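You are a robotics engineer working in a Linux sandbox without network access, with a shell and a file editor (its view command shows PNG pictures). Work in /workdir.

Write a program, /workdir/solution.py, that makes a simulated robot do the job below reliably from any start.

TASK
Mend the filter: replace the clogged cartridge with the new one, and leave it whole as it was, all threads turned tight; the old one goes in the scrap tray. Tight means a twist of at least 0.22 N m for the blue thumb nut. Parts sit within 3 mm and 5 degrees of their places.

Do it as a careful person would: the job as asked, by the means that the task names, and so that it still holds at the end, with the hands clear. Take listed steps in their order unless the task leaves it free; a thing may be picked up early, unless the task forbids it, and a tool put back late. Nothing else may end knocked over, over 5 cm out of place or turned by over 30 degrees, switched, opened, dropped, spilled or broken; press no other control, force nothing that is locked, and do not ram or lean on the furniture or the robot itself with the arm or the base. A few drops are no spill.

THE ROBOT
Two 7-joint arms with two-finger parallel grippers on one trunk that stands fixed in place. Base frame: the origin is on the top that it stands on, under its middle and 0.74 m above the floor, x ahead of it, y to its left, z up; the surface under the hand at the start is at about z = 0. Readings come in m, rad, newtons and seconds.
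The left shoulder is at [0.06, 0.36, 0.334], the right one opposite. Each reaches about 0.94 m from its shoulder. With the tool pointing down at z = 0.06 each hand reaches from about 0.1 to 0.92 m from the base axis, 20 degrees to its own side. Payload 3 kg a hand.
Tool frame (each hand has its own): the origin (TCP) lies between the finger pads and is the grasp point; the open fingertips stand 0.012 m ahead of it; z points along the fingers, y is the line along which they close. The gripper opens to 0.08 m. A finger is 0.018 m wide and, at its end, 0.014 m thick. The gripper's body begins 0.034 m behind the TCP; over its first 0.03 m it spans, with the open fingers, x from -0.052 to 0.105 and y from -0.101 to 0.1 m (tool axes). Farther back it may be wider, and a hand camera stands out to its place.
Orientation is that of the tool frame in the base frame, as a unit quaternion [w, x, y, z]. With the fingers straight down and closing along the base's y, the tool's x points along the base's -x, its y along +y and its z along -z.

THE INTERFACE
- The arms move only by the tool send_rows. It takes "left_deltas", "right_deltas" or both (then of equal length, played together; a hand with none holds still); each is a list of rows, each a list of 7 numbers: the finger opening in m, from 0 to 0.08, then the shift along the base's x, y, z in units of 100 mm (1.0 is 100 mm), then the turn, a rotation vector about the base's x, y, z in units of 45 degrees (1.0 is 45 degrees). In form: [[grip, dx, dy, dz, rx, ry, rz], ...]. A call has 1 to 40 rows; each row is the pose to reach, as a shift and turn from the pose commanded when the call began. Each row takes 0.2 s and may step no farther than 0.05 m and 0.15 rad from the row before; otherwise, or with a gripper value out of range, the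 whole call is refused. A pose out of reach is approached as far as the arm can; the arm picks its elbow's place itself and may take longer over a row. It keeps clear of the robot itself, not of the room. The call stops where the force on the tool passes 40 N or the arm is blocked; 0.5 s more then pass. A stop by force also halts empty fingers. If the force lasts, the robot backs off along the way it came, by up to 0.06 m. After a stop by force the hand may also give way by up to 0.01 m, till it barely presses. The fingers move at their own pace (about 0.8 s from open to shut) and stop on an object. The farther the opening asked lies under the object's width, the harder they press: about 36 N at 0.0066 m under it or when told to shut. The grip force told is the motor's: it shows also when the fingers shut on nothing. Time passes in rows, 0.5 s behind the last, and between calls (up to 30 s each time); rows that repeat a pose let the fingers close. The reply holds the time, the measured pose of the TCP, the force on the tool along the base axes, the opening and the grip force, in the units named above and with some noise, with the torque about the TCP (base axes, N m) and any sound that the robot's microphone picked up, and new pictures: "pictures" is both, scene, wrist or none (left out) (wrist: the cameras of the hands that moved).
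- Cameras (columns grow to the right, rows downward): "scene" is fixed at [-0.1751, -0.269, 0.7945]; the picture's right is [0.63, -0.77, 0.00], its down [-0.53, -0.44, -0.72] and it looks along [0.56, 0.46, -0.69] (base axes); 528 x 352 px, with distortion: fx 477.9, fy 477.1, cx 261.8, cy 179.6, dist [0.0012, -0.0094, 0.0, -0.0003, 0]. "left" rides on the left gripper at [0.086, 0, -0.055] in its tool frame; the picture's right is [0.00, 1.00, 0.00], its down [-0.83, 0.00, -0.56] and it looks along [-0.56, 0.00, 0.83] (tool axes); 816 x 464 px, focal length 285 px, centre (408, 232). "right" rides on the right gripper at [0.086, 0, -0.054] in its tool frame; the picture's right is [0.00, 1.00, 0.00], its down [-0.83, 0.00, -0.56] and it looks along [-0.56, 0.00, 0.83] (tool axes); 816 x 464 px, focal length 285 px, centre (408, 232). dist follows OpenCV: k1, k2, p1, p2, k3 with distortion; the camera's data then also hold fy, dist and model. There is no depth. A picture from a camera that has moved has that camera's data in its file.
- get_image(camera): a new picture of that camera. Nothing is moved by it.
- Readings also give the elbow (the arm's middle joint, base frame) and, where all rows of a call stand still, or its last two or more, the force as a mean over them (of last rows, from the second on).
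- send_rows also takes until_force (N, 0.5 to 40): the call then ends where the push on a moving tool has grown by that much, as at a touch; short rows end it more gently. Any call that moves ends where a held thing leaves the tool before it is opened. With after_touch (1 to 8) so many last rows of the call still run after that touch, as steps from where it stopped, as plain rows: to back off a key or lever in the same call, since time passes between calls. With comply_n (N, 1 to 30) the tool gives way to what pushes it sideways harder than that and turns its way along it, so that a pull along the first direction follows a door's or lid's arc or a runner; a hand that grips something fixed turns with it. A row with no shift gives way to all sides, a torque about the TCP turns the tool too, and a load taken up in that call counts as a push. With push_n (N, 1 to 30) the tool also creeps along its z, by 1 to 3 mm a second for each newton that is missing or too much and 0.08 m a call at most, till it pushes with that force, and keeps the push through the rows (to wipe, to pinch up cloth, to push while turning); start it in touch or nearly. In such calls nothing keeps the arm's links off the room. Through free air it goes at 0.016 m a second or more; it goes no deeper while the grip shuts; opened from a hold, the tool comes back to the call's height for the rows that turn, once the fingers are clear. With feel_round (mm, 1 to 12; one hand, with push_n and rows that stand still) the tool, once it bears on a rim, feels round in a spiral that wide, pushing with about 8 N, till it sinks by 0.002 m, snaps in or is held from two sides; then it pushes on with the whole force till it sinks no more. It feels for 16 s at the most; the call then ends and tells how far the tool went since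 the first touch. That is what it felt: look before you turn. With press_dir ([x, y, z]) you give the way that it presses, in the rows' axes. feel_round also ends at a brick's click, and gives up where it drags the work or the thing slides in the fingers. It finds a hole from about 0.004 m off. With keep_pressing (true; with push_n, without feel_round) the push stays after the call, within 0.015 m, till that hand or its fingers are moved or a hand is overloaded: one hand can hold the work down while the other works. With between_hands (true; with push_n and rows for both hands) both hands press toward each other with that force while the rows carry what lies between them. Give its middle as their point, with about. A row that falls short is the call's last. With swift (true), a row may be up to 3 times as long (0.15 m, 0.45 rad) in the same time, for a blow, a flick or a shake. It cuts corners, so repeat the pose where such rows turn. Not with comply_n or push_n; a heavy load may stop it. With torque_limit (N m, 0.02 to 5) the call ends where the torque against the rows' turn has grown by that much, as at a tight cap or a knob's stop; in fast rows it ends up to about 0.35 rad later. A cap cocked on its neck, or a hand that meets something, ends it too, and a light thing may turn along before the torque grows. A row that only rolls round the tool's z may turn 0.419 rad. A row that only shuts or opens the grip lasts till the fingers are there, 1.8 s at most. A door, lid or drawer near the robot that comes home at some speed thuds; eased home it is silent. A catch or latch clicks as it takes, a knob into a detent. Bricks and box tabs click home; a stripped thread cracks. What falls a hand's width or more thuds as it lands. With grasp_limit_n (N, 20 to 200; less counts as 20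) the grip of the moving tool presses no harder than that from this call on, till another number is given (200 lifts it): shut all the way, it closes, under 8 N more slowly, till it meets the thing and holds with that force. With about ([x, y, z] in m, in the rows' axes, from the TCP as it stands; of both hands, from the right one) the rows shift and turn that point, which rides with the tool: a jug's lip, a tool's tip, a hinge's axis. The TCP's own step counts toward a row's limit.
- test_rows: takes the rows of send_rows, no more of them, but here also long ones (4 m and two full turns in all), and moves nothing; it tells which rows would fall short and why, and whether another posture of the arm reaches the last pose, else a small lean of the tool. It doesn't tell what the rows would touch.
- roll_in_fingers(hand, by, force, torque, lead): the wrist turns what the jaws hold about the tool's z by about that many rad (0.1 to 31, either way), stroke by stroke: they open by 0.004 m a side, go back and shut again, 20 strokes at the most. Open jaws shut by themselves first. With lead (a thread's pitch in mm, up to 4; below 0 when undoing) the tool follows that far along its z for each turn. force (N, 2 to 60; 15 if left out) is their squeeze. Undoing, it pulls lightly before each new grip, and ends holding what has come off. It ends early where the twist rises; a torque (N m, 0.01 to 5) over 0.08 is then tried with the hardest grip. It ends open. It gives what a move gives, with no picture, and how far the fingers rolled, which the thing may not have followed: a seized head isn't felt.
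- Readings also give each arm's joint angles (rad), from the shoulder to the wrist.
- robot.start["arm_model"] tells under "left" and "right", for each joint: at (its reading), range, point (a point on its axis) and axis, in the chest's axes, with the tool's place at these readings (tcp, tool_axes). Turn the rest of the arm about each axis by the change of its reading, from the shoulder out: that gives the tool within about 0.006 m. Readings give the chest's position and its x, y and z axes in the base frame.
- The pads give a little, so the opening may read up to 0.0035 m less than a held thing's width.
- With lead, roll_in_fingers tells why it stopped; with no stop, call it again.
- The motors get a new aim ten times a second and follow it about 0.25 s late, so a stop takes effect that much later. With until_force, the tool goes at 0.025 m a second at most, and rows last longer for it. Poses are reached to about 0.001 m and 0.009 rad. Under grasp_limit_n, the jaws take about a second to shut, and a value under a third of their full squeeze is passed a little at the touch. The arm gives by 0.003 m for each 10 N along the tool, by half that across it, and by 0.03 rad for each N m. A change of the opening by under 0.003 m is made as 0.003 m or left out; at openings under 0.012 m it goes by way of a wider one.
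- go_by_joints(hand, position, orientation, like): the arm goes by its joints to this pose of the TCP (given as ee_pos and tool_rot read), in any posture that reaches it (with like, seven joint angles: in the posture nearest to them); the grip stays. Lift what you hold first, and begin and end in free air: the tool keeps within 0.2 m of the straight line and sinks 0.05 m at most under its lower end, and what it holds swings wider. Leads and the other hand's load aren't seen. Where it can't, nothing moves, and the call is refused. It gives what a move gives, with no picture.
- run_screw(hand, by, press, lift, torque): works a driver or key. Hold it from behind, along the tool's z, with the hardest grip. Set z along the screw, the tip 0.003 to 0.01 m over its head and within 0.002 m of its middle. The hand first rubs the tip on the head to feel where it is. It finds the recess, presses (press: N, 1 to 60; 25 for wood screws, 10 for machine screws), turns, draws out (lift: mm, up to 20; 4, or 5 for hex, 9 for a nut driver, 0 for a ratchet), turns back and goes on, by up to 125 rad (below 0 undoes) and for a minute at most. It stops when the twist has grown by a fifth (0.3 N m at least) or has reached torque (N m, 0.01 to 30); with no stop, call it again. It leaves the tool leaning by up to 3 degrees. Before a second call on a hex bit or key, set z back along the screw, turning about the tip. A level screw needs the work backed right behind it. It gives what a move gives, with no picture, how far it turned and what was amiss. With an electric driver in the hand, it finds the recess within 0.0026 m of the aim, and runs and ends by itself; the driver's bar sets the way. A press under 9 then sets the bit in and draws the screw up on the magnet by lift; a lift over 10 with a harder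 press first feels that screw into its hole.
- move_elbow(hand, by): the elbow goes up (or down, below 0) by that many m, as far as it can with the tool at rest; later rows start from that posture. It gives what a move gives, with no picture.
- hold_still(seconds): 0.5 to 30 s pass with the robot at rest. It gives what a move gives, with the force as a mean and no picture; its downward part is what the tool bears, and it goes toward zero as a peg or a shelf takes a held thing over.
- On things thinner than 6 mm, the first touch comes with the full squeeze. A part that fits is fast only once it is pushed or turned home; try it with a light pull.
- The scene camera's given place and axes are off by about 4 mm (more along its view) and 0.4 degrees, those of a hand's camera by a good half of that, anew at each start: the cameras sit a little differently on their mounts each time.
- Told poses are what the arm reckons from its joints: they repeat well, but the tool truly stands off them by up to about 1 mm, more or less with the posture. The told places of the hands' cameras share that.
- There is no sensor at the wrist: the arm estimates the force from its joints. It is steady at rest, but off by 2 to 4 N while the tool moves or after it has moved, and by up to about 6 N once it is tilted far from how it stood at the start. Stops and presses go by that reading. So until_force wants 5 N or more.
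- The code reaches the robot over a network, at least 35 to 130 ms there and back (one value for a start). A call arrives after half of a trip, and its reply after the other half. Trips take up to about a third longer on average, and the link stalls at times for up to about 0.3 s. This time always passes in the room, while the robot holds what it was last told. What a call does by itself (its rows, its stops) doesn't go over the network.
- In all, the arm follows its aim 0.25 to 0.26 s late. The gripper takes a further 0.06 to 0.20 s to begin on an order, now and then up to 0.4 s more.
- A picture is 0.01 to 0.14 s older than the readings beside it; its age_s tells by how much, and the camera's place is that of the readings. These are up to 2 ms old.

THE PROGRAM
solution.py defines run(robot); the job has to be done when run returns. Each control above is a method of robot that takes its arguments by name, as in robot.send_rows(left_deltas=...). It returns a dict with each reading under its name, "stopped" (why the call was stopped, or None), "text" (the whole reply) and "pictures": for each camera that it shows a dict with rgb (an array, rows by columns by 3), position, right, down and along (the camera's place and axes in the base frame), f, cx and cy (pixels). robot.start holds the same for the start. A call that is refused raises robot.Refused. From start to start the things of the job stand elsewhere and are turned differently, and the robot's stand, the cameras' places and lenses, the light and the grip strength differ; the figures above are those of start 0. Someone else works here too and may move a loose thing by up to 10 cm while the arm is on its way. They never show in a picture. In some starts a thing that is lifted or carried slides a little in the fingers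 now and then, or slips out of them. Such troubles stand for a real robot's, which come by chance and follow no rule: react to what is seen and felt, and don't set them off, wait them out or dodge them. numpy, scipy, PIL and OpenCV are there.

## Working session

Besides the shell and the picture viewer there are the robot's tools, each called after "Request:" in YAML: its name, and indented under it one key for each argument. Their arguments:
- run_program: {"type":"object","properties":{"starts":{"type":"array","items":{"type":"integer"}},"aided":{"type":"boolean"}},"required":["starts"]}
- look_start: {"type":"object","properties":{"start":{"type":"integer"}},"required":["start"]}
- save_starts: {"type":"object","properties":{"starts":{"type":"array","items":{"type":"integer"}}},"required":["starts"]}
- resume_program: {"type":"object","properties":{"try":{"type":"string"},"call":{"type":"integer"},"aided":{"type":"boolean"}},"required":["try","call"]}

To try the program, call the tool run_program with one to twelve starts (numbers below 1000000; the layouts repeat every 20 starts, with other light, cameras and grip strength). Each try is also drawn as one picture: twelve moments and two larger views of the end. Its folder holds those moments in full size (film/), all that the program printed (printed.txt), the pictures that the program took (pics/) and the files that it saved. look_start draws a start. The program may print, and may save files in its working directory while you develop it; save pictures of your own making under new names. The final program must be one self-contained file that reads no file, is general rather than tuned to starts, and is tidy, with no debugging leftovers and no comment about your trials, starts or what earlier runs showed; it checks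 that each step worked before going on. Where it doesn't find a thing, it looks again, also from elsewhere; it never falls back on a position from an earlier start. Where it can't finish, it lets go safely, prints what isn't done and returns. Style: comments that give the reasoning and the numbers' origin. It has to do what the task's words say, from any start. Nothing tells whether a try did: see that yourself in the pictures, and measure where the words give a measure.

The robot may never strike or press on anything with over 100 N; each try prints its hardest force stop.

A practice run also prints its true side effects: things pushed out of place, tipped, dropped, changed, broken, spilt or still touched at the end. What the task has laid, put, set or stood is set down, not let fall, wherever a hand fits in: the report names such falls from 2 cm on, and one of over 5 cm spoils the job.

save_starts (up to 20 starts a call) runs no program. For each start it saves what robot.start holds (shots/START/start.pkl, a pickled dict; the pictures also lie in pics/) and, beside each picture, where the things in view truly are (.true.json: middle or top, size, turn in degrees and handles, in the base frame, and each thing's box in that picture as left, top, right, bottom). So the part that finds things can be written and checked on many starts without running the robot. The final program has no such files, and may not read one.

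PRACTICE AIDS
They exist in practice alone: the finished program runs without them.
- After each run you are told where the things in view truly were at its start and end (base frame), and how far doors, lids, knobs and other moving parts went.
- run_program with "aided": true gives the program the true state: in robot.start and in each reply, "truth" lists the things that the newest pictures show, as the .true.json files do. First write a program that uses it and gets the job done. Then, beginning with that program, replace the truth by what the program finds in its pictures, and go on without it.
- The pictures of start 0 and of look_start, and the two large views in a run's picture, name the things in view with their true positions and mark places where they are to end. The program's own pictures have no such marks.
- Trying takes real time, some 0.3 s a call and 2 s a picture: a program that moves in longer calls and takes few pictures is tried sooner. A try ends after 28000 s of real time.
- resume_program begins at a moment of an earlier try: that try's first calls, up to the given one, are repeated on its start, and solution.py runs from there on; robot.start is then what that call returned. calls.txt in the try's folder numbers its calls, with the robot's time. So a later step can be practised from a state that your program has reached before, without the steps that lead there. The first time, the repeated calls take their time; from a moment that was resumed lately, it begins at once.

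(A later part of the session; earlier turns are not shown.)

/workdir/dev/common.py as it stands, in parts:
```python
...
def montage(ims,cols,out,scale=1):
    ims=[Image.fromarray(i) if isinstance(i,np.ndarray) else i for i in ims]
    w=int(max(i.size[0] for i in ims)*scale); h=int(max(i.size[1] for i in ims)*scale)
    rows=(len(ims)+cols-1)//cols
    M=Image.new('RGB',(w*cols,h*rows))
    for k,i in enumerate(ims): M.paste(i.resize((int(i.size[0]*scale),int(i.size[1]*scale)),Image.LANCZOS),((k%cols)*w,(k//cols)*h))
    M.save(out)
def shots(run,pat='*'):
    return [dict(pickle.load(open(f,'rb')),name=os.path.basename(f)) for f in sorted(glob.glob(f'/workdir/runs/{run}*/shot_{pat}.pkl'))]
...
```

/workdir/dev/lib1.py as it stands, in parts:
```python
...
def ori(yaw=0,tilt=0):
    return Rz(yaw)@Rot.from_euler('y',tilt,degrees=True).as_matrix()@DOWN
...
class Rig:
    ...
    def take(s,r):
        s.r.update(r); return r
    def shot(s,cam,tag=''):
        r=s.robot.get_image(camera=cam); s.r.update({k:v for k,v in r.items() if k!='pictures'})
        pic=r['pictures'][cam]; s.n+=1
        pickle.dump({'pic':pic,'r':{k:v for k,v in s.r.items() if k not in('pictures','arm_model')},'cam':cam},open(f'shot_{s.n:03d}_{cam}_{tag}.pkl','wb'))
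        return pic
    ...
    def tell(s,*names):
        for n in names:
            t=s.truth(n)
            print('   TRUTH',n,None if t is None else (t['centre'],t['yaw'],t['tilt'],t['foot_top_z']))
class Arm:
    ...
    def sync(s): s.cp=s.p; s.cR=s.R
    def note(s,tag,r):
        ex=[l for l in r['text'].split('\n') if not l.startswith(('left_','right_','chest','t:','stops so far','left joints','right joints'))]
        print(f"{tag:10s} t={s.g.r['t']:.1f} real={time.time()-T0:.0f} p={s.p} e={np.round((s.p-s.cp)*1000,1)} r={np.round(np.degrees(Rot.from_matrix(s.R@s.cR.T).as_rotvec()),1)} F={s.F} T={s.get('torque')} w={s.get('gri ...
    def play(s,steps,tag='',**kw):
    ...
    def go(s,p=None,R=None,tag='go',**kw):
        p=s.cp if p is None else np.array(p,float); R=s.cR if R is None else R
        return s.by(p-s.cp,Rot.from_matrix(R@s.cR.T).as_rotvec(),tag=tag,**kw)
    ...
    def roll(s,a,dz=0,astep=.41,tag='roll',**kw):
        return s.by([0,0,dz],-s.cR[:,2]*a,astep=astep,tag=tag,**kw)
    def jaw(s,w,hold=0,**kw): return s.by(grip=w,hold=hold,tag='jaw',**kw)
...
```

View /workdir/dev/a.png

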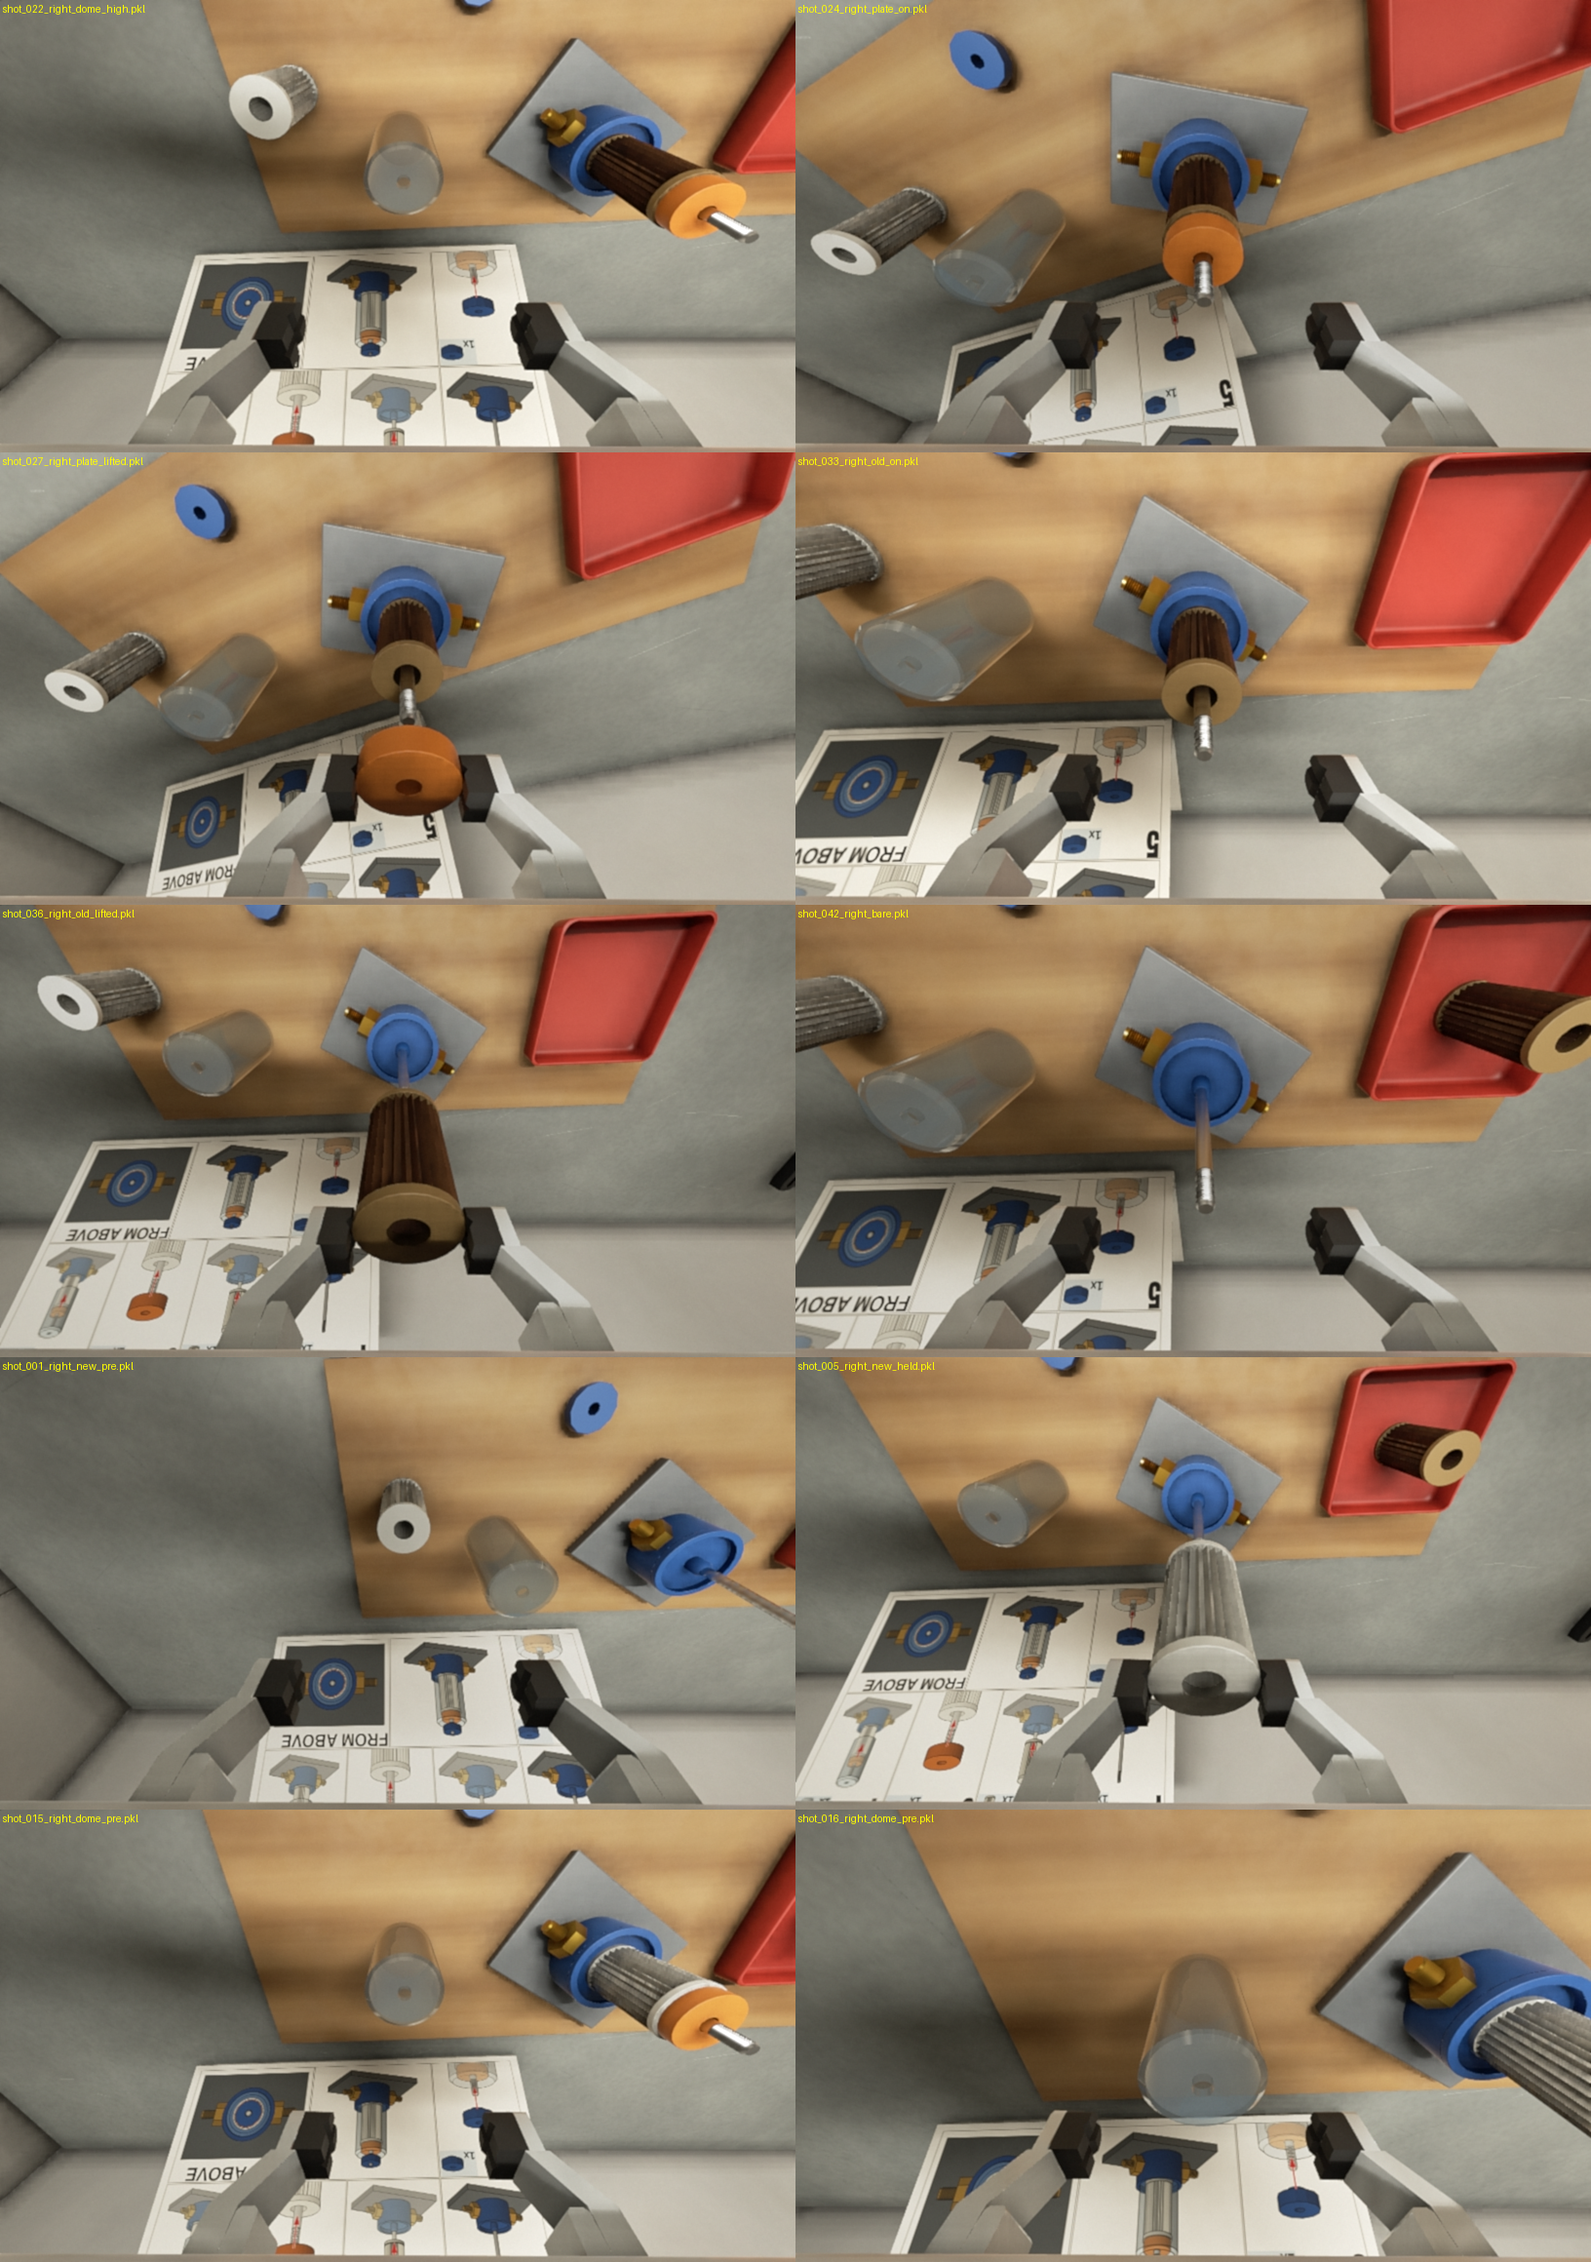

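```bash
cd /workdir; sed -n 140,200p runs/008_start1/calls.txt | cut -c1-140; cat > dev/v1.py <<'E'
import sys; sys.path.insert(0,'dev')
from common import *
S=shots('007'); T=shots('008')
ims=[S[41]['pic']['rgb'][100:340,340:500],S[23]['pic']['rgb'][100:340,340:500],S[16]['pic']['rgb'][200:440,310:530],T[11]['pic']['rgb'][200:440,330:510]]
montage(ims,4,'dev/a.png',2.2)
E
python dev/v1.py
```

```text
140 174.9 s get_image
141 177.7 s send_rows
142 177.7 s get_image
143 180.5 s send_rows
144 180.5 s get_image
145 183.3 s send_rows
146 183.4 s get_image
147 185.1 s send_rows
148 185.2 s get_image
149 186.7 s send_rows
150 186.8 s get_image
151 188.4 s send_rows
152 188.5 s get_image
153 190.6 s send_rows
154 193.3 s send_rows
155 193.4 s get_image
156 194.5 s send_rows
157 195.9 s send_rows
158 201.1 s send_rows
159 203.0 s send_rows
160 204.2 s send_rows
161 205.5 s send_rows
162 210.2 s send_rows
163 212.0 s send_rows
164 213.1 s send_rows
165 214.5 s send_rows
166 219.1 s send_rows
167 220.9 s send_rows
168 222.0 s send_rows
169 223.4 s send_rows
170 228.6 s send_rows
171 228.6 s get_image
172 229.6 s send_rows
173 230.7 s send_rows
174 230.8 s get_image
175 232.7 s send_rows
176 232.8 s get_image
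177 234.9 s send_rows
178 235.0 s get_image
179 236.6 s send_rows
180 236.6 s get_image
181 238.2 s send_rows
182 238.3 s get_image
183 240.3 s send_rows
184 242.2 s send_rows
185 242.2 s get_image
186 243.4 s send_rows
187 244.7 s send_rows
188 246.5 s send_rows
189 247.4 s send_rows
190 248.6 s send_rows
191 249.9 s send_rows
192 251.4 s send_rows
193 252.3 s send_rows
194 253.5 s send_rows
195 254.7 s send_rows
196 255.8 s send_rows
197 256.5 s send_rows
198 257.7 s send_rows
199 259.0 s send_rows
200 260.3 s send_rows
```

View /workdir/dev/a.png

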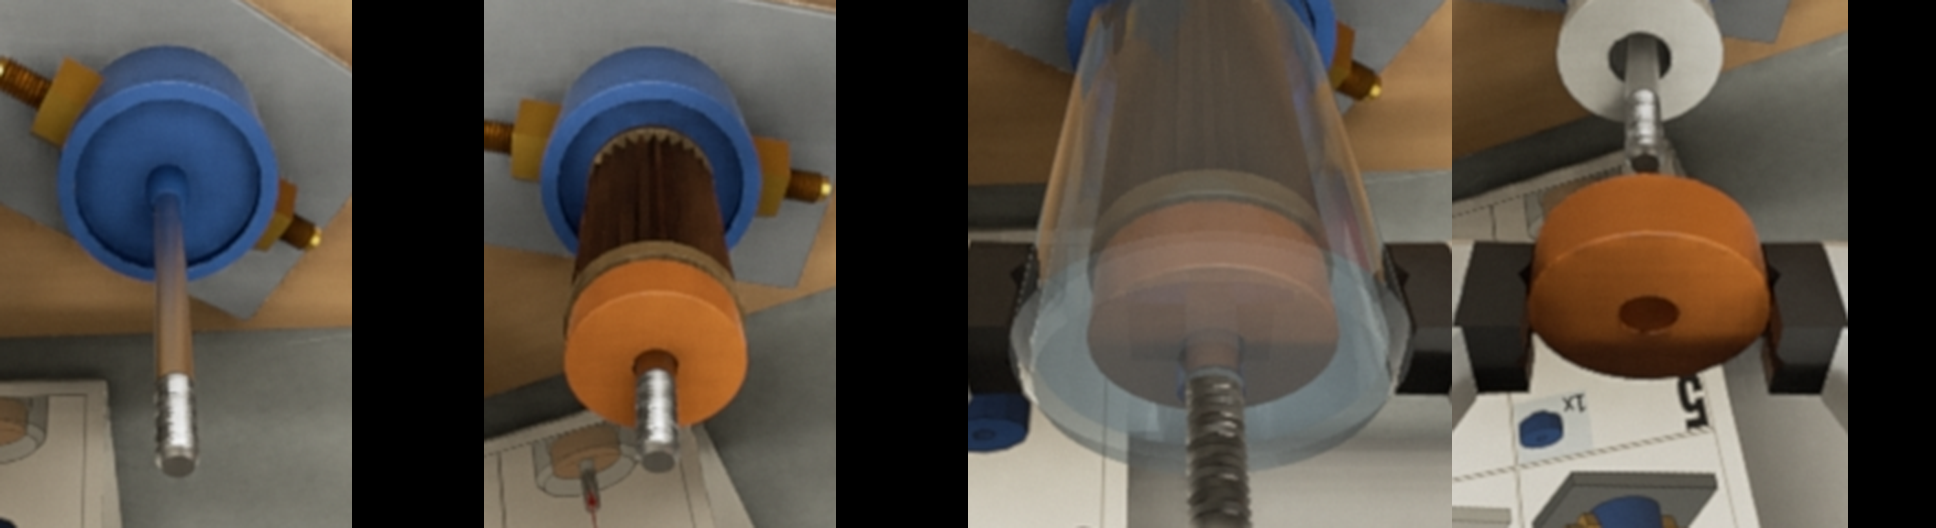

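```bash
cd /workdir; cat > dev/e8.py <<'E'
NUT,DOME,PLATE,OLD,NEW,HEAD='blue thumb nut','filter dome','pressure plate','clogged cartridge','new cartridge','filter head'
def run(robot):
    g=Rig(robot); A=Arm(g,'right'); A.grip=0.
    h=np.array([.399,.076])
    def pick(name,p,yaw,z,w,zup,tag):
        A.go([*p,.23],ori(yaw))
        A.go([*p,z+.04],hold=2,grip=w)
        A.go([*p,z],step=.015,hold=2)
        A.jaw(0.)
        A.go([*p,zup]); A.go([*h,zup],hold=1); g.shot('right',tag+'_held'); g.tell(name)
    def feel(name,mm,n=6):
        A.play([(0.,[0,0,0],[0,0,0])]*3,'feel',push_n=n,feel_round=mm); g.tell(name,HEAD)
    def down(name,z):
        A.go([*A.cp[:2],z],step=.005,until_force=7,tag='down'); g.tell(name,HEAD)
    # plate, 2.5 mm off
    A.go([h[0]-.0025,h[1],.195],hold=2); down(PLATE,.1475)
    for k in range(3):
        if A.p[2]<.152: break
        feel(PLATE,4 if A.p[2]>.18 else 2); down(PLATE,.1475)
    A.jaw(.055); g.tell(PLATE,HEAD); A.go([*h,.20])
    pick(DOME,[.4003,-.0999],0,.096,.08,.275,'dome')
    A.go([h[0]+.001,h[1],.27],hold=2); A.go([*A.cp[:2],.18],step=.01,until_force=7); down(DOME,.143)
    for k in range(3):
        if A.p[2]<.1468: break
        feel(DOME,4 if A.p[2]>.16 else 2); down(DOME,.143)
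    A.jaw(.08); g.tell(DOME,HEAD); A.go([*h,.20])
    pick(NUT,[.2774,-.0452],45,.0228,.06,.21,'nut')
    A.roll(A.q[6]+3.3)
    A.go([*h,.193],hold=2); down(NUT,.172)
    g.shot('right','nut_on')
    S=np.radians(300)
    for k in range(9):
        r=A.roll(-S,dz=-.00104,torque_limit=.3); g.tell(NUT,HEAD)
        if r['stopped']: break
        A.jaw(.046); A.roll(S); A.jaw(0.)
    g.shot('right','nut_down')
    for k in range(2):
        r=g.take(robot.roll_in_fingers(hand='right',by=3,force=20,lead=1.25,torque=.4)); A.note('rif',r); g.tell(NUT,HEAD,DOME); A.sync()
    g.shot('right','nut_tight')
E
cat dev/lib1.py dev/e8.py > solution.py
```

```text
(no output)
```

Request:
resume_program:
  try: "008_start1"
  call: 185
  aided: true

```text
start 1: the program ran to its end; ended at 399 s after 68 calls; force stops 0; side effects: none; picture: runs/009_start1/film.png
truly, at the start (base frame, m): filter head middle [0.399, 0.076, 0.092], turned -120.0 degrees; new cartridge middle [0.354, -0.197, 0.048], turned -169.0 degrees; pressure plate middle [0.399, 0.076, 0.143], turned -120.0 degrees; filter dome middle [0.399, 0.076, 0.108], turned -120.0 degrees; blue thumb nut middle [0.399, 0.076, 0.164], turned -120.0 degrees; clogged cartridge middle [0.399, 0.076, 0.098], turned -120.0 degrees; scrap tray top [0.357, 0.28, 0.013], turned 92.0 degrees; scrap tray middle [0.357, 0.28, 0.024], turned -88.0 degrees; filter leaflet middle [0.64, -0.159, 0.133], turned -88.0 degrees; filter board middle [0.366, 0.055, 0.005], turned -88.0 degrees
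truly, at the end (base frame, m): filter head middle [0.399, 0.076, 0.092], turned -120.0 degrees; new cartridge middle [0.398, 0.076, 0.098], turned -167.0 degrees; pressure plate middle [0.399, 0.077, 0.143], turned -120.0 degrees; filter dome middle [0.399, 0.076, 0.107], turned -120.0 degrees; blue thumb nut middle [0.399, 0.076, 0.164], turned 152.0 degrees; clogged cartridge middle [0.356, 0.279, 0.052], turned -120.0 degrees; scrap tray top [0.357, 0.279, 0.013], turned 92.0 degrees; filter board middle [0.366, 0.054, 0.005], turned -88.0 degrees; scrap tray middle [0.357, 0.279, 0.024], turned -88.0 degrees; folded orange t-shirt middle [0.351, 0.74, 0.031], turned -89.0 degrees; folded orange t-shirt middle [0.361, 0.744, 0.01], turned -91.0 degrees; filter leaflet middle [0.64, -0.159, 0.133], turned -88.0 degrees; orange t-shirt middle [0.104, 0.784, 0.036], its own corners (two of the hem, then the upper outer ends) [[0.025, 0.78, 0.005], [0.097, 0.788, 0.005], [0.153, 0.686, 0.005], [0.049, 0.861, 0.005]], the middle of its top edge [0.188, 0.761, 0.009], 20% lying open; black peg middle [0.607, 0.69, 0.008], turned -82.0 degrees; teal peg middle [0.607, 0.755, 0.008], turned -96.0 degrees; white wash basket middle [0.101, 0.775, 0.04], turned -90.0 degrees
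1802] e=[ 0.  -0.6  0.2] r=[0.  0.  0.7] F=[ 0.7 -0.4  0.2] T=[0.09, -0.05, -0.08] w=0.0458 gf=0.1 q4=2.187 q7=-3.108
jaw        t=361.9 real=234 p=[0.3989 0.0754 0.1801] e=[-0.1 -0.8  0.1] r=[ 0.1 -0.1  0.5] F=[-0.3 -2.1 -0.8] T=[0.13, -0.18, -0.09] w=0.0326 gf=31.9 q4=2.189 q7=-3.105
roll       t=366.6 real=246 p=[0.399  0.0756 0.179 ] e=[ 0.  -0.6  0. ] r=[ 0.3 -0.2  0.2] F=[ 0.7 -0.9 -0.3] T=[0.1, 0.06, -0.02] w=0.0325 gf=32.3 q4=2.208 q7=1.887
   TRUTH blue thumb nut ([0.399, 0.076, 0.164], -123.0, 0, [0.156, 0.172])
   TRUTH filter head ([0.399, 0.076, 0.092], -120.0, 0, [0.009, 0.174])
jaw        t=367.6 real=247 p=[0.3991 0.0755 0.179 ] e=[ 0.1 -0.7  0. ] r=[ 0.3 -0.2  0.2] F=[ 1.2 -1.6 -0.5] T=[0.09, 0.07, -0.05] w=0.0454 gf=0.0 q4=2.208 q7=1.887
roll       t=370.8 real=249 p=[0.3995 0.076  0.1789] e=[ 0.5 -0.2 -0.1] r=[ 0.1 -0.1  0.7] F=[ 1.4 -0.3 -0.9] T=[0.13, -0.04, -0.04] w=0.0454 gf=0.1 q4=2.187 q7=-3.103
jaw        t=372.5 real=252 p=[0.399  0.076  0.1789] e=[ 0.  -0.2 -0.1] r=[ 0.1 -0.2  0.5] F=[ 0.7 -0.2  0.1] T=[0.15, -0.06, -0.03] w=0.0344 gf=32.0 q4=2.189 q7=-3.101
roll       t=374.2 real=256 p=[0.3999 0.0758 0.1789] e=[ 0.9 -0.4  1. ] r=[-1.000e-01 -1.000e-01 -1.265e+02] F=[ 1.8  0.5 -0.9] T=[-0.2, -0.08, 0.15] w=0.0326 gf=26.3 q4=2.197 q7=-2.018 stopped in row 5 (right hand): the torque grew by the amount asked; the commanded pose is now the measured one
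   TRUTH blue thumb nut ([0.399, 0.076, 0.164], 157.0, 0, [0.156, 0.172])
   TRUTH filter head ([0.399, 0.076, 0.092], -120.0, 0, [0.009, 0.174])
rif        t=386.1 real=276 p=[0.4008 0.0755 0.1788] e=[ 0.9 -0.3 -0.1] r=[ 0.  0. -4.] F=[ 1.3 -1.1  0.7] T=[0.25, 0.08, -0.04] w=0.0507 gf=0.1 q4=2.196 q7=-1.951 fingers rolled: 0.017 strokes: 2 stopped: the twist at the wrist rose to the torque asked for
   TRUTH blue thumb nut ([0.399, 0.076, 0.164], 154.0, 0, [0.156, 0.172])
   TRUTH filter head ([0.399, 0.076, 0.092], -120.0, 0, [0.009, 0.174])
   TRUTH filter dome ([0.399, 0.076, 0.107], -120.0, 0, [0.059, 0.156])
rif        t=398.8 real=295 p=[0.4013 0.0754 0.1787] e=[ 0.5 -0.1 -0.1] r=[-0.  -0.1 -1.7] F=[ 0.8 -1.8 -0.4] T=[0.19, 0.06, 0.09] w=0.0506 gf=0.0 q4=2.196 q7=-1.923 fingers rolled: 0.017 strokes: 2 stopped: the twist at the wrist rose to the torque asked for
   TRUTH blue thumb nut ([0.399, 0.076, 0.164], 152.0, 0, [0.156, 0.172])
   TRUTH filter head ([0.399, 0.076, 0.092], -120.0, 0, [0.009, 0.174])
   TRUTH filter dome ([0.399, 0.076, 0.107], -120.0, 0, [0.059, 0.156])
```

```bash
cd /workdir; cat runs/009_start1/printed.txt | sed -e 's/real=[0-9]* //; s/ q4=[-0-9.]*//; s/T=\[[^]]*\] //' | cut -c1-330 | grep -v "^jaw" | head -90
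```

```text
go         t=243.4 p=[0.3959 0.0765 0.1953] e=[-0.6  0.5  0.3] r=[ 0.1 -0.   0.1] F=[ 0.9 -0.7 -0.1] w=0.0366 gf=31.7 q7=1.342
down       t=244.7 p=[0.396  0.0767 0.1875] e=[-0.5  0.7 40. ] r=[0.  0.1 0.1] F=[1.5 0.4 1.4] w=0.0366 gf=32.1 q7=1.347 stopped in row 4 (right hand): the force on the tool changed by as much as was asked; the commanded pose now lies on the row's line, as far along as the tool got
   TRUTH pressure plate ([0.396, 0.077, 0.18], -120.0, 1, [0.174, 0.186])
   TRUTH filter head ([0.399, 0.076, 0.092], -120.0, 0, [0.009, 0.174])
feel       t=251.8 p=[0.399  0.0763 0.1506] e=[  3.   -0.4 -36.9] r=[-0.1  0.2 -0. ] F=[-0.3 -1.3  2.1] w=0.0366 gf=31.6 q7=1.372 the right tool went since the first touch: [0.0028, -0.0007, -0.037] stopped in row 3 (right hand): it sank and bears again, or is held from two sides; the commanded pose is now the measured one
   TRUTH pressure plate ([0.399, 0.077, 0.143], -120.0, 0, [0.137, 0.149])
   TRUTH filter head ([0.399, 0.076, 0.092], -120.0, 0, [0.009, 0.174])
down       t=252.6 p=[0.3995 0.0768 0.1506] e=[0.5 0.5 3.1] r=[-0.  -0.1  0. ] F=[-1.4 -3.3  7.6] w=0.0365 gf=31.4 q7=1.374
   TRUTH pressure plate ([0.399, 0.077, 0.143], -120.0, 0, [0.137, 0.149])
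   TRUTH filter head ([0.399, 0.076, 0.092], -120.0, 0, [0.009, 0.174])
   TRUTH pressure plate ([0.399, 0.077, 0.143], -120.0, 0, [0.137, 0.149])
   TRUTH filter head ([0.399, 0.076, 0.092], -120.0, 0, [0.009, 0.174])
go         t=255.1 p=[0.3989 0.0755 0.2002] e=[-0.1 -0.5  0.2] r=[-0.  -0.  -0.1] F=[ 0.5 -2.3 -1.5] w=0.0546 gf=0.1 q7=1.33
go         t=256.9 p=[ 0.4007 -0.1008  0.2299] e=[ 0.4 -0.9 -0.1] r=[0.5 0.  0.1] F=[-0.5  1.6  0.2] w=0.0546 gf=0.0 q7=0.581
go         t=258.6 p=[ 0.4002 -0.1001  0.136 ] e=[-0.1 -0.2  0. ] r=[0.3 0.  0.1] F=[0.1 0.2 1.8] w=0.0795 gf=0.0 q7=0.653
go         t=260.1 p=[ 0.4002 -0.1003  0.0958] e=[-0.1 -0.4 -0.2] r=[0.3 0.  0.1] F=[ 0.8 -1.   1.1] w=0.0795 gf=0.1 q7=0.717
go         t=263.5 p=[ 0.4003 -0.1007  0.2754] e=[ 0.  -0.8  0.4] r=[0.3 0.  0.1] F=[ 0.1  0.5 -1. ] w=0.0571 gf=32.1 q7=0.567
go         t=265.4 p=[0.3991 0.0763 0.275 ] e=[0.1 0.3 0. ] r=[ 0.3 -0.1  0.1] F=[ 1.  -0.4 -2.2] w=0.0571 gf=31.7 q7=0.935
   TRUTH filter dome ([0.399, 0.076, 0.237], -120.0, 0, [0.188, 0.285])
go         t=266.6 p=[0.3995 0.076  0.2701] e=[-0.5  0.   0.1] r=[0.3 0.  0.1] F=[ 0.1 -0.3 -0.5] w=0.0571 gf=32.4 q7=0.937
go         t=270.8 p=[0.4002 0.0756 0.1797] e=[ 0.2 -0.4 -0.3] r=[0.3 0.  0.1] F=[ 0.3 -2.2 -0.2] w=0.0571 gf=32.1 q7=1.007
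down       t=273.1 p=[0.4    0.0757 0.1486] e=[ 0.  -0.3  5.6] r=[ 0.3 -0.1  0.1] F=[ 0.8 -1.  -2.5] w=0.0571 gf=32.1 q7=1.037 stopped in row 8 (right hand): the force on the tool changed by as much as was asked; the commanded pose now lies on the row's line, as far along as the tool got
   TRUTH filter dome ([0.4, 0.076, 0.111], -120.0, 0, [0.062, 0.159])
   TRUTH filter head ([0.399, 0.076, 0.092], -120.0, 0, [0.009, 0.174])
feel       t=280.4 p=[0.3984 0.0754 0.1457] e=[-1.6 -0.3 -2.9] r=[-0.2 -0.1 -0.1] F=[ 1.4 -0.2 -0.6] w=0.0571 gf=31.4 q7=1.047 the right tool went since the first touch: [-0.0015, -0.0005, -0.003] stopped in row 3 (right hand): it sank and bears again, or is held from two sides; the commanded pose is now the measured one
   TRUTH filter dome ([0.399, 0.075, 0.108], -120.0, 0, [0.059, 0.156])
   TRUTH filter head ([0.399, 0.076, 0.092], -120.0, 0, [0.009, 0.174])
down       t=281.1 p=[0.3986 0.0756 0.1457] e=[0.2 0.2 2.7] r=[0. 0. 0.] F=[ 0.3 -2.   5.8] w=0.057 gf=31.9 q7=1.047
   TRUTH filter dome ([0.399, 0.076, 0.108], -120.0, 0, [0.059, 0.156])
   TRUTH filter head ([0.399, 0.076, 0.092], -120.0, 0, [0.009, 0.174])
   TRUTH filter dome ([0.399, 0.076, 0.108], -120.0, 0, [0.059, 0.156])
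   TRUTH filter head ([0.399, 0.076, 0.092], -120.0, 0, [0.009, 0.174])
go         t=283.4 p=[0.3986 0.0757 0.2001] e=[-0.4 -0.3  0.1] r=[0. 0. 0.] F=[ 1.  -0.8 -0.9] w=0.08 gf=0.1 q7=0.995
go         t=285.4 p=[ 0.2775 -0.0456  0.2297] e=[ 0.1 -0.4 -0.3] r=[ 0.3 -0.1  0. ] F=[ 0.3  0.3 -1.5] w=0.08 gf=0.1 q7=0.026
go         t=287.6 p=[ 0.2772 -0.0451  0.0627] e=[-0.2  0.1 -0.1] r=[ 0.  -0.1 -0.1] F=[ 2.2 -1.6 -0.8] w=0.06 gf=0.0 q7=0.415
go         t=289.1 p=[ 0.2772 -0.0452  0.023 ] e=[-0.2  0.   0.2] r=[ 0.  -0.1 -0.1] F=[-0.9 -0.8  0.1] w=0.06 gf=0.0 q7=0.555
go         t=292.7 p=[ 0.2776 -0.0449  0.2103] e=[0.2 0.3 0.3] r=[ 0.  -0.1 -0.1] F=[-0.4 -1.2 -0.8] w=0.035 gf=32.2 q7=0.007
go         t=294.6 p=[0.3994 0.0758 0.2098] e=[ 0.4 -0.2 -0.2] r=[ 0.  -0.1  0. ] F=[ 0.2 -0.1 -1.5] w=0.035 gf=31.6 q7=0.216
   TRUTH blue thumb nut ([0.399, 0.075, 0.204], -83.0, 0, [0.196, 0.212])
roll       t=297.2 p=[0.3997 0.0759 0.21  ] e=[ 0.7 -0.1  0. ] r=[-0.   0.3 -0.3] F=[-0.2 -0.7 -0.8] w=0.035 gf=31.9 q7=-3.171
go         t=298.4 p=[0.3986 0.076  0.1929] e=[-0.4  0.  -0.1] r=[-0.   0.3 -0.4] F=[ 0.1 -1.   0.1] w=0.035 gf=31.3 q7=-3.138
down       t=299.6 p=[0.399  0.0762 0.1873] e=[ 0.   0.2 15.3] r=[-0.   0.3 -0.4] F=[ 0.5 -1.7  1.5] w=0.035 gf=31.5 q7=-3.128 stopped in row 3 (right hand): the force on the tool changed by as much as was asked; the commanded pose now lies on the row's line, as far along as the tool got
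   TRUTH blue thumb nut ([0.399, 0.077, 0.181], 118.0, 1, [0.173, 0.19])
   TRUTH filter head ([0.399, 0.076, 0.092], -120.0, 0, [0.009, 0.174])
roll       t=302.8 p=[0.3991 0.0758 0.1861] e=[ 0.1 -0.4 -0.2] r=[ 0.2 -0.2  1.1] F=[ 0.1 -0.9 -0.3] w=0.035 gf=31.9 q7=1.874
   TRUTH blue thumb nut ([0.399, 0.076, 0.18], 179.0, 1, [0.172, 0.189])
   TRUTH filter head ([0.399, 0.076, 0.092], -120.0, 0, [0.009, 0.174])
roll       t=306.9 p=[0.3993 0.076  0.1866] e=[ 0.3 -0.2  0.3] r=[-0.  -0.4  0.7] F=[ 0.5 -0.7 -1.5] w=0.0461 gf=0.1 q7=-3.129
roll       t=311.7 p=[0.3985 0.076  0.1854] e=[-0.5 -0.2  0.2] r=[ 0.2 -0.2 -0.1] F=[-3.6 -4.8  0.2] w=0.0323 gf=31.8 q7=1.897
   TRUTH blue thumb nut ([0.399, 0.076, 0.17], -122.0, 0, [0.162, 0.178])
   TRUTH filter head ([0.399, 0.076, 0.092], -120.0, 0, [0.009, 0.174])
roll       t=316.2 p=[0.3989 0.0759 0.1855] e=[-0.1 -0.3  0.3] r=[ 0.1 -0.4  0.8] F=[-1.7 -0.9 -0.7] w=0.0464 gf=0.0 q7=-3.086
roll       t=320.5 p=[0.3987 0.0758 0.1844] e=[-0.3 -0.4  0.2] r=[ 0.4 -0.1 -0.1] F=[-1.7 -3.8 -0.7] w=0.0344 gf=32.3 q7=1.901
   TRUTH blue thumb nut ([0.399, 0.076, 0.169], -63.0, 0, [0.161, 0.177])
   TRUTH filter head ([0.399, 0.076, 0.092], -120.0, 0, [0.009, 0.174])
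roll       t=325.0 p=[0.3991 0.0761 0.1844] e=[ 0.1 -0.1  0.2] r=[-0.1 -0.2  0.9] F=[ 0.7 -1.7 -0.5] w=0.0464 gf=0.0 q7=-3.1
roll       t=329.1 p=[0.3986 0.0759 0.1832] e=[-0.4 -0.3  0.1] r=[ 0.2 -0.1  0.2] F=[-0.8 -0.9  0.7] w=0.0347 gf=31.9 q7=1.894
   TRUTH blue thumb nut ([0.399, 0.076, 0.168], -3.0, 0, [0.16, 0.176])
   TRUTH filter head ([0.399, 0.076, 0.092], -120.0, 0, [0.009, 0.174])
roll       t=333.4 p=[0.3988 0.0759 0.1836] e=[-0.2 -0.3  0.5] r=[ 0.1 -0.4  0.5] F=[ 0.8 -0.5 -1.2] w=0.0458 gf=0.0 q7=-3.1
roll       t=338.2 p=[0.3987 0.076  0.1823] e=[-0.3 -0.2  0.2] r=[ 0.2 -0.1  0.1] F=[ 1.8 -2.   0.2] w=0.0326 gf=31.9 q7=1.895
   TRUTH blue thumb nut ([0.399, 0.076, 0.167], 57.0, 0, [0.159, 0.175])
   TRUTH filter head ([0.399, 0.076, 0.092], -120.0, 0, [0.009, 0.174])
roll       t=342.3 p=[0.3992 0.0755 0.1827] e=[ 0.2 -0.7  0.6] r=[ 0.1 -0.4  0.5] F=[ 0.  -0.1 -1.6] w=0.0456 gf=0.0 q7=-3.107
roll       t=346.9 p=[0.3987 0.0758 0.1814] e=[-0.3 -0.4  0.3] r=[ 0.2 -0.2  0.2] F=[-0.6 -0.2 -0.9] w=0.0342 gf=32.0 q7=1.894
   TRUTH blue thumb nut ([0.399, 0.076, 0.166], 116.0, 0, [0.158, 0.174])
   TRUTH filter head ([0.399, 0.076, 0.092], -120.0, 0, [0.009, 0.174])
roll       t=351.0 p=[0.3991 0.0756 0.1811] e=[ 0.1 -0.6  0. ] r=[ 0.3 -0.5  0.8] F=[ 0.2 -2.  -1.8] w=0.0462 gf=0.1 q7=-3.11
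roll       t=356.4 p=[0.3989 0.0757 0.1802] e=[-0.1 -0.5  0.2] r=[ 0.2 -0.2  0.4] F=[-0.1 -1.5 -0.4] w=0.0347 gf=31.4 q7=1.887
   TRUTH blue thumb nut ([0.399, 0.076, 0.165], 176.0, 0, [0.157, 0.173])
   TRUTH filter head ([0.399, 0.076, 0.092], -120.0, 0, [0.009, 0.174])
roll       t=360.4 p=[0.399  0.0756 0.1802] e=[ 0.  -0.6  0.2] r=[0.  0.  0.7] F=[ 0.7 -0.4  0.2] w=0.0458 gf=0.1 q7=-3.108
roll       t=366.6 p=[0.399  0.0756 0.179 ] e=[ 0.  -0.6  0. ] r=[ 0.3 -0.2  0.2] F=[ 0.7 -0.9 -0.3] w=0.0325 gf=32.3 q7=1.887
   TRUTH blue thumb nut ([0.399, 0.076, 0.164], -123.0, 0, [0.156, 0.172])
   TRUTH filter head ([0.399, 0.076, 0.092], -120.0, 0, [0.009, 0.174])
roll       t=370.8 p=[0.3995 0.076  0.1789] e=[ 0.5 -0.2 -0.1] r=[ 0.1 -0.1  0.7] F=[ 1.4 -0.3 -0.9] w=0.0454 gf=0.1 q7=-3.103
roll       t=374.2 p=[0.3999 0.0758 0.1789] e=[ 0.9 -0.4  1. ] r=[-1.000e-01 -1.000e-01 -1.265e+02] F=[ 1.8  0.5 -0.9] w=0.0326 gf=26.3 q7=-2.018 stopped in row 5 (right hand): the torque grew by the amount asked; the commanded pose is now the measured one
   TRUTH blue thumb nut ([0.399, 0.076, 0.164], 157.0, 0, [0.156, 0.172])
   TRUTH filter head ([0.399, 0.076, 0.092], -120.0, 0, [0.009, 0.174])
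rif        t=386.1 p=[0.4008 0.0755 0.1788] e=[ 0.9 -0.3 -0.1] r=[ 0.  0. -4.] F=[ 1.3 -1.1  0.7] w=0.0507 gf=0.1 q7=-1.951 fingers rolled: 0.017 strokes: 2 stopped: the twist at the wrist rose to the torque asked for
   TRUTH blue thumb nut ([0.399, 0.076, 0.164], 154.0, 0, [0.156, 0.172])
   TRUTH filter head ([0.399, 0.076, 0.092], -120.0, 0, [0.009, 0.174])
   TRUTH filter dome ([0.399, 0.076, 0.107], -120.0, 0, [0.059, 0.156])
rif        t=398.8 p=[0.4013 0.0754 0.1787] e=[ 0.5 -0.1 -0.1] r=[-0.  -0.1 -1.7] F=[ 0.8 -1.8 -0.4] w=0.0506 gf=0.0 q7=-1.923 fingers rolled: 0.017 strokes: 2 stopped: the twist at the wrist rose to the torque asked for
   TRUTH blue thumb nut ([0.399, 0.076, 0.164], 152.0, 0, [0.156, 0.172])
   TRUTH filter head ([0.399, 0.076, 0.092], -120.0, 0, [0.009, 0.174])
   TRUTH filter dome ([0.399, 0.076, 0.107], -120.0, 0, [0.059, 0.156])
```

```bash
cd /workdir; df -h . | tail -1; du -sh runs/*; ls runs/007_start1/pics | head -12; cat runs/007_start1/pics/$(ls runs/007_start1/pics | grep right.json | sed -n 3p); python - <<'E'
import sys; sys.path.insert(0,'dev')
from common import *
S=shots('007','003*')[0]
print({k:(v if k!='rgb' else v.shape) for k,v in S['pic'].items()})
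print(S['r']['text'])
for t in S['r']['truth']: print(t)
E
```

```text
/dev/vda        252G  1.7G   80G   3% /
21M	runs/002_start0
12M	runs/003_start0
22M	runs/004_start8
16M	runs/005_start2
9.6M	runs/006_start2
72M	runs/007_start1
46M	runs/008_start1
13M	runs/009_start1
000_left.json
000_left.png
000_right.json
000_right.png
000_scene.json
000_scene.png
007_right.json
007_right.png
009_right.json
009_right.png
012_right.json
012_right.png
{"position": [0.3137, 0.0778, 0.3546], "right": [-0.0005, 1.0, -0.0011], "down": [0.8277, 0.0011, 0.5611], "along": [0.5611, -0.0007, -0.8277], "f": 284.9, "cx": 408.0, "cy": 232.0, "age_s": 0.022}{'position': array([0.3145, 0.0767, 0.2646]), 'right': array([-0.e+00,  1.e+00, -5.e-04]), 'down': array([8.277e-01, 3.000e-04, 5.611e-01]), 'along': array([ 5.611e-01, -4.000e-04, -8.277e-01]), 'f': 284.9, 'cx': 408.0, 'cy': 232.0, 'age_s': 0.034, 'rgb': (464, 816, 3)}
taken
{'name': 'filter head', 'centre': [0.399, 0.076, 0.092], 'size': [0.15, 0.11, 0.165], 'yaw': -120.0, 'tilt': 0, 'foot_top_z': [0.009, 0.174]}
{'name': 'new cartridge', 'centre': [0.354, -0.197, 0.048], 'size': [0.041, 0.041, 0.078], 'yaw': -169.0, 'tilt': 0, 'foot_top_z': [0.009, 0.087]}
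{'name': 'pressure plate', 'centre': [0.399, 0.076, 0.143], 'size': [0.038, 0.038, 0.012], 'yaw': -120.0, 'tilt': 0, 'foot_top_z': [0.137, 0.149]}
{'name': 'filter dome', 'centre': [0.399, 0.076, 0.108], 'size': [0.058, 0.058, 0.097], 'yaw': -120.0, 'tilt': 0, 'foot_top_z': [0.059, 0.156]}
{'name': 'blue thumb nut', 'centre': [0.399, 0.076, 0.164], 'size': [0.036, 0.036, 0.016], 'yaw': -120.0, 'tilt': 0, 'foot_top_z': [0.156, 0.172]}
{'name': 'clogged cartridge', 'centre': [0.399, 0.076, 0.098], 'size': [0.041, 0.041, 0.078], 'yaw': -120.0, 'tilt': 0, 'foot_top_z': [0.059, 0.137]}
{'name': 'scrap tray', 'top': [0.357, 0.28, 0.013], 'size': [0.116, 0.116], 'yaw': 92.0}
{'name': 'filter board', 'centre': [0.366, 0.055, 0.005], 'size': [0.62, 0.27, 0.009], 'yaw': -88.0, 'tilt': 0, 'foot_top_z': [0.0, 0.009]}
{'name': 'scrap tray', 'centre': [0.357, 0.28, 0.024], 'size': [0.13, 0.13, 0.03], 'yaw': -88.0, 'tilt': 0, 'foot_top_z': [0.009, 0.039]}
{'name': 'folded orange t-shirt', 'centre': [0.351, 0.74, 0.031], 'size': [0.189, 0.229, 0.021], 'yaw': -89.0, 'tilt': 0, 'foot_top_z': [0.021, 0.042]}
{'name': 'folded orange t-shirt', 'centre': [0.361, 0.744, 0.01], 'size': [0.189, 0.229, 0.021], 'yaw': -91.0, 'tilt': 0, 'foot_top_z': [-0.002, 0.022]}
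{'name': 'filter leaflet', 'centre': [0.64, -0.159, 0.133], 'size': [0.42, 0.193, 0.265], 'yaw': -88.0, 'tilt': 0, 'foot_top_z': [0.0, 0.265]}
{'name': 'orange t-shirt', 'centre': [0.104, 0.784, 0.036], 'corners': [[0.002, 0.835, 0.008], [0.151, 0.667, 0.012], [0.203, 0.749, 0.006], [0.033, 0.884, 0.008]], 'top_z': 0.115, 'own_corners': [[0.025, 0.78, 0.005], [0.097, 0.788, 0.005], [0.153, 0.686, 0.005], [0.049, 0.861, 0.005]], 'lies_open': 0.2, 'neck': [0.188, 0.761, 0.009]}
{'name': 'black peg', 'centre': [0.607, 0.69, 0.008], 'size': [0.022, 0.074, 0.016], 'yaw': -82.0, 'tilt': 0, 'foot_top_z': [0.0, 0.016]}
{'name': 'teal peg', 'centre': [0.607, 0.755, 0.008], 'size': [0.022, 0.074, 0.016], 'yaw': -96.0, 'tilt': 0, 'foot_top_z': [0.0, 0.016]}
{'name': 'white wash basket', 'centre': [0.101, 0.775, 0.04], 'size': [0.27, 0.23, 0.08], 'yaw': -90.0, 'tilt': 0, 'foot_top_z': [0.0, 0.08]}
```

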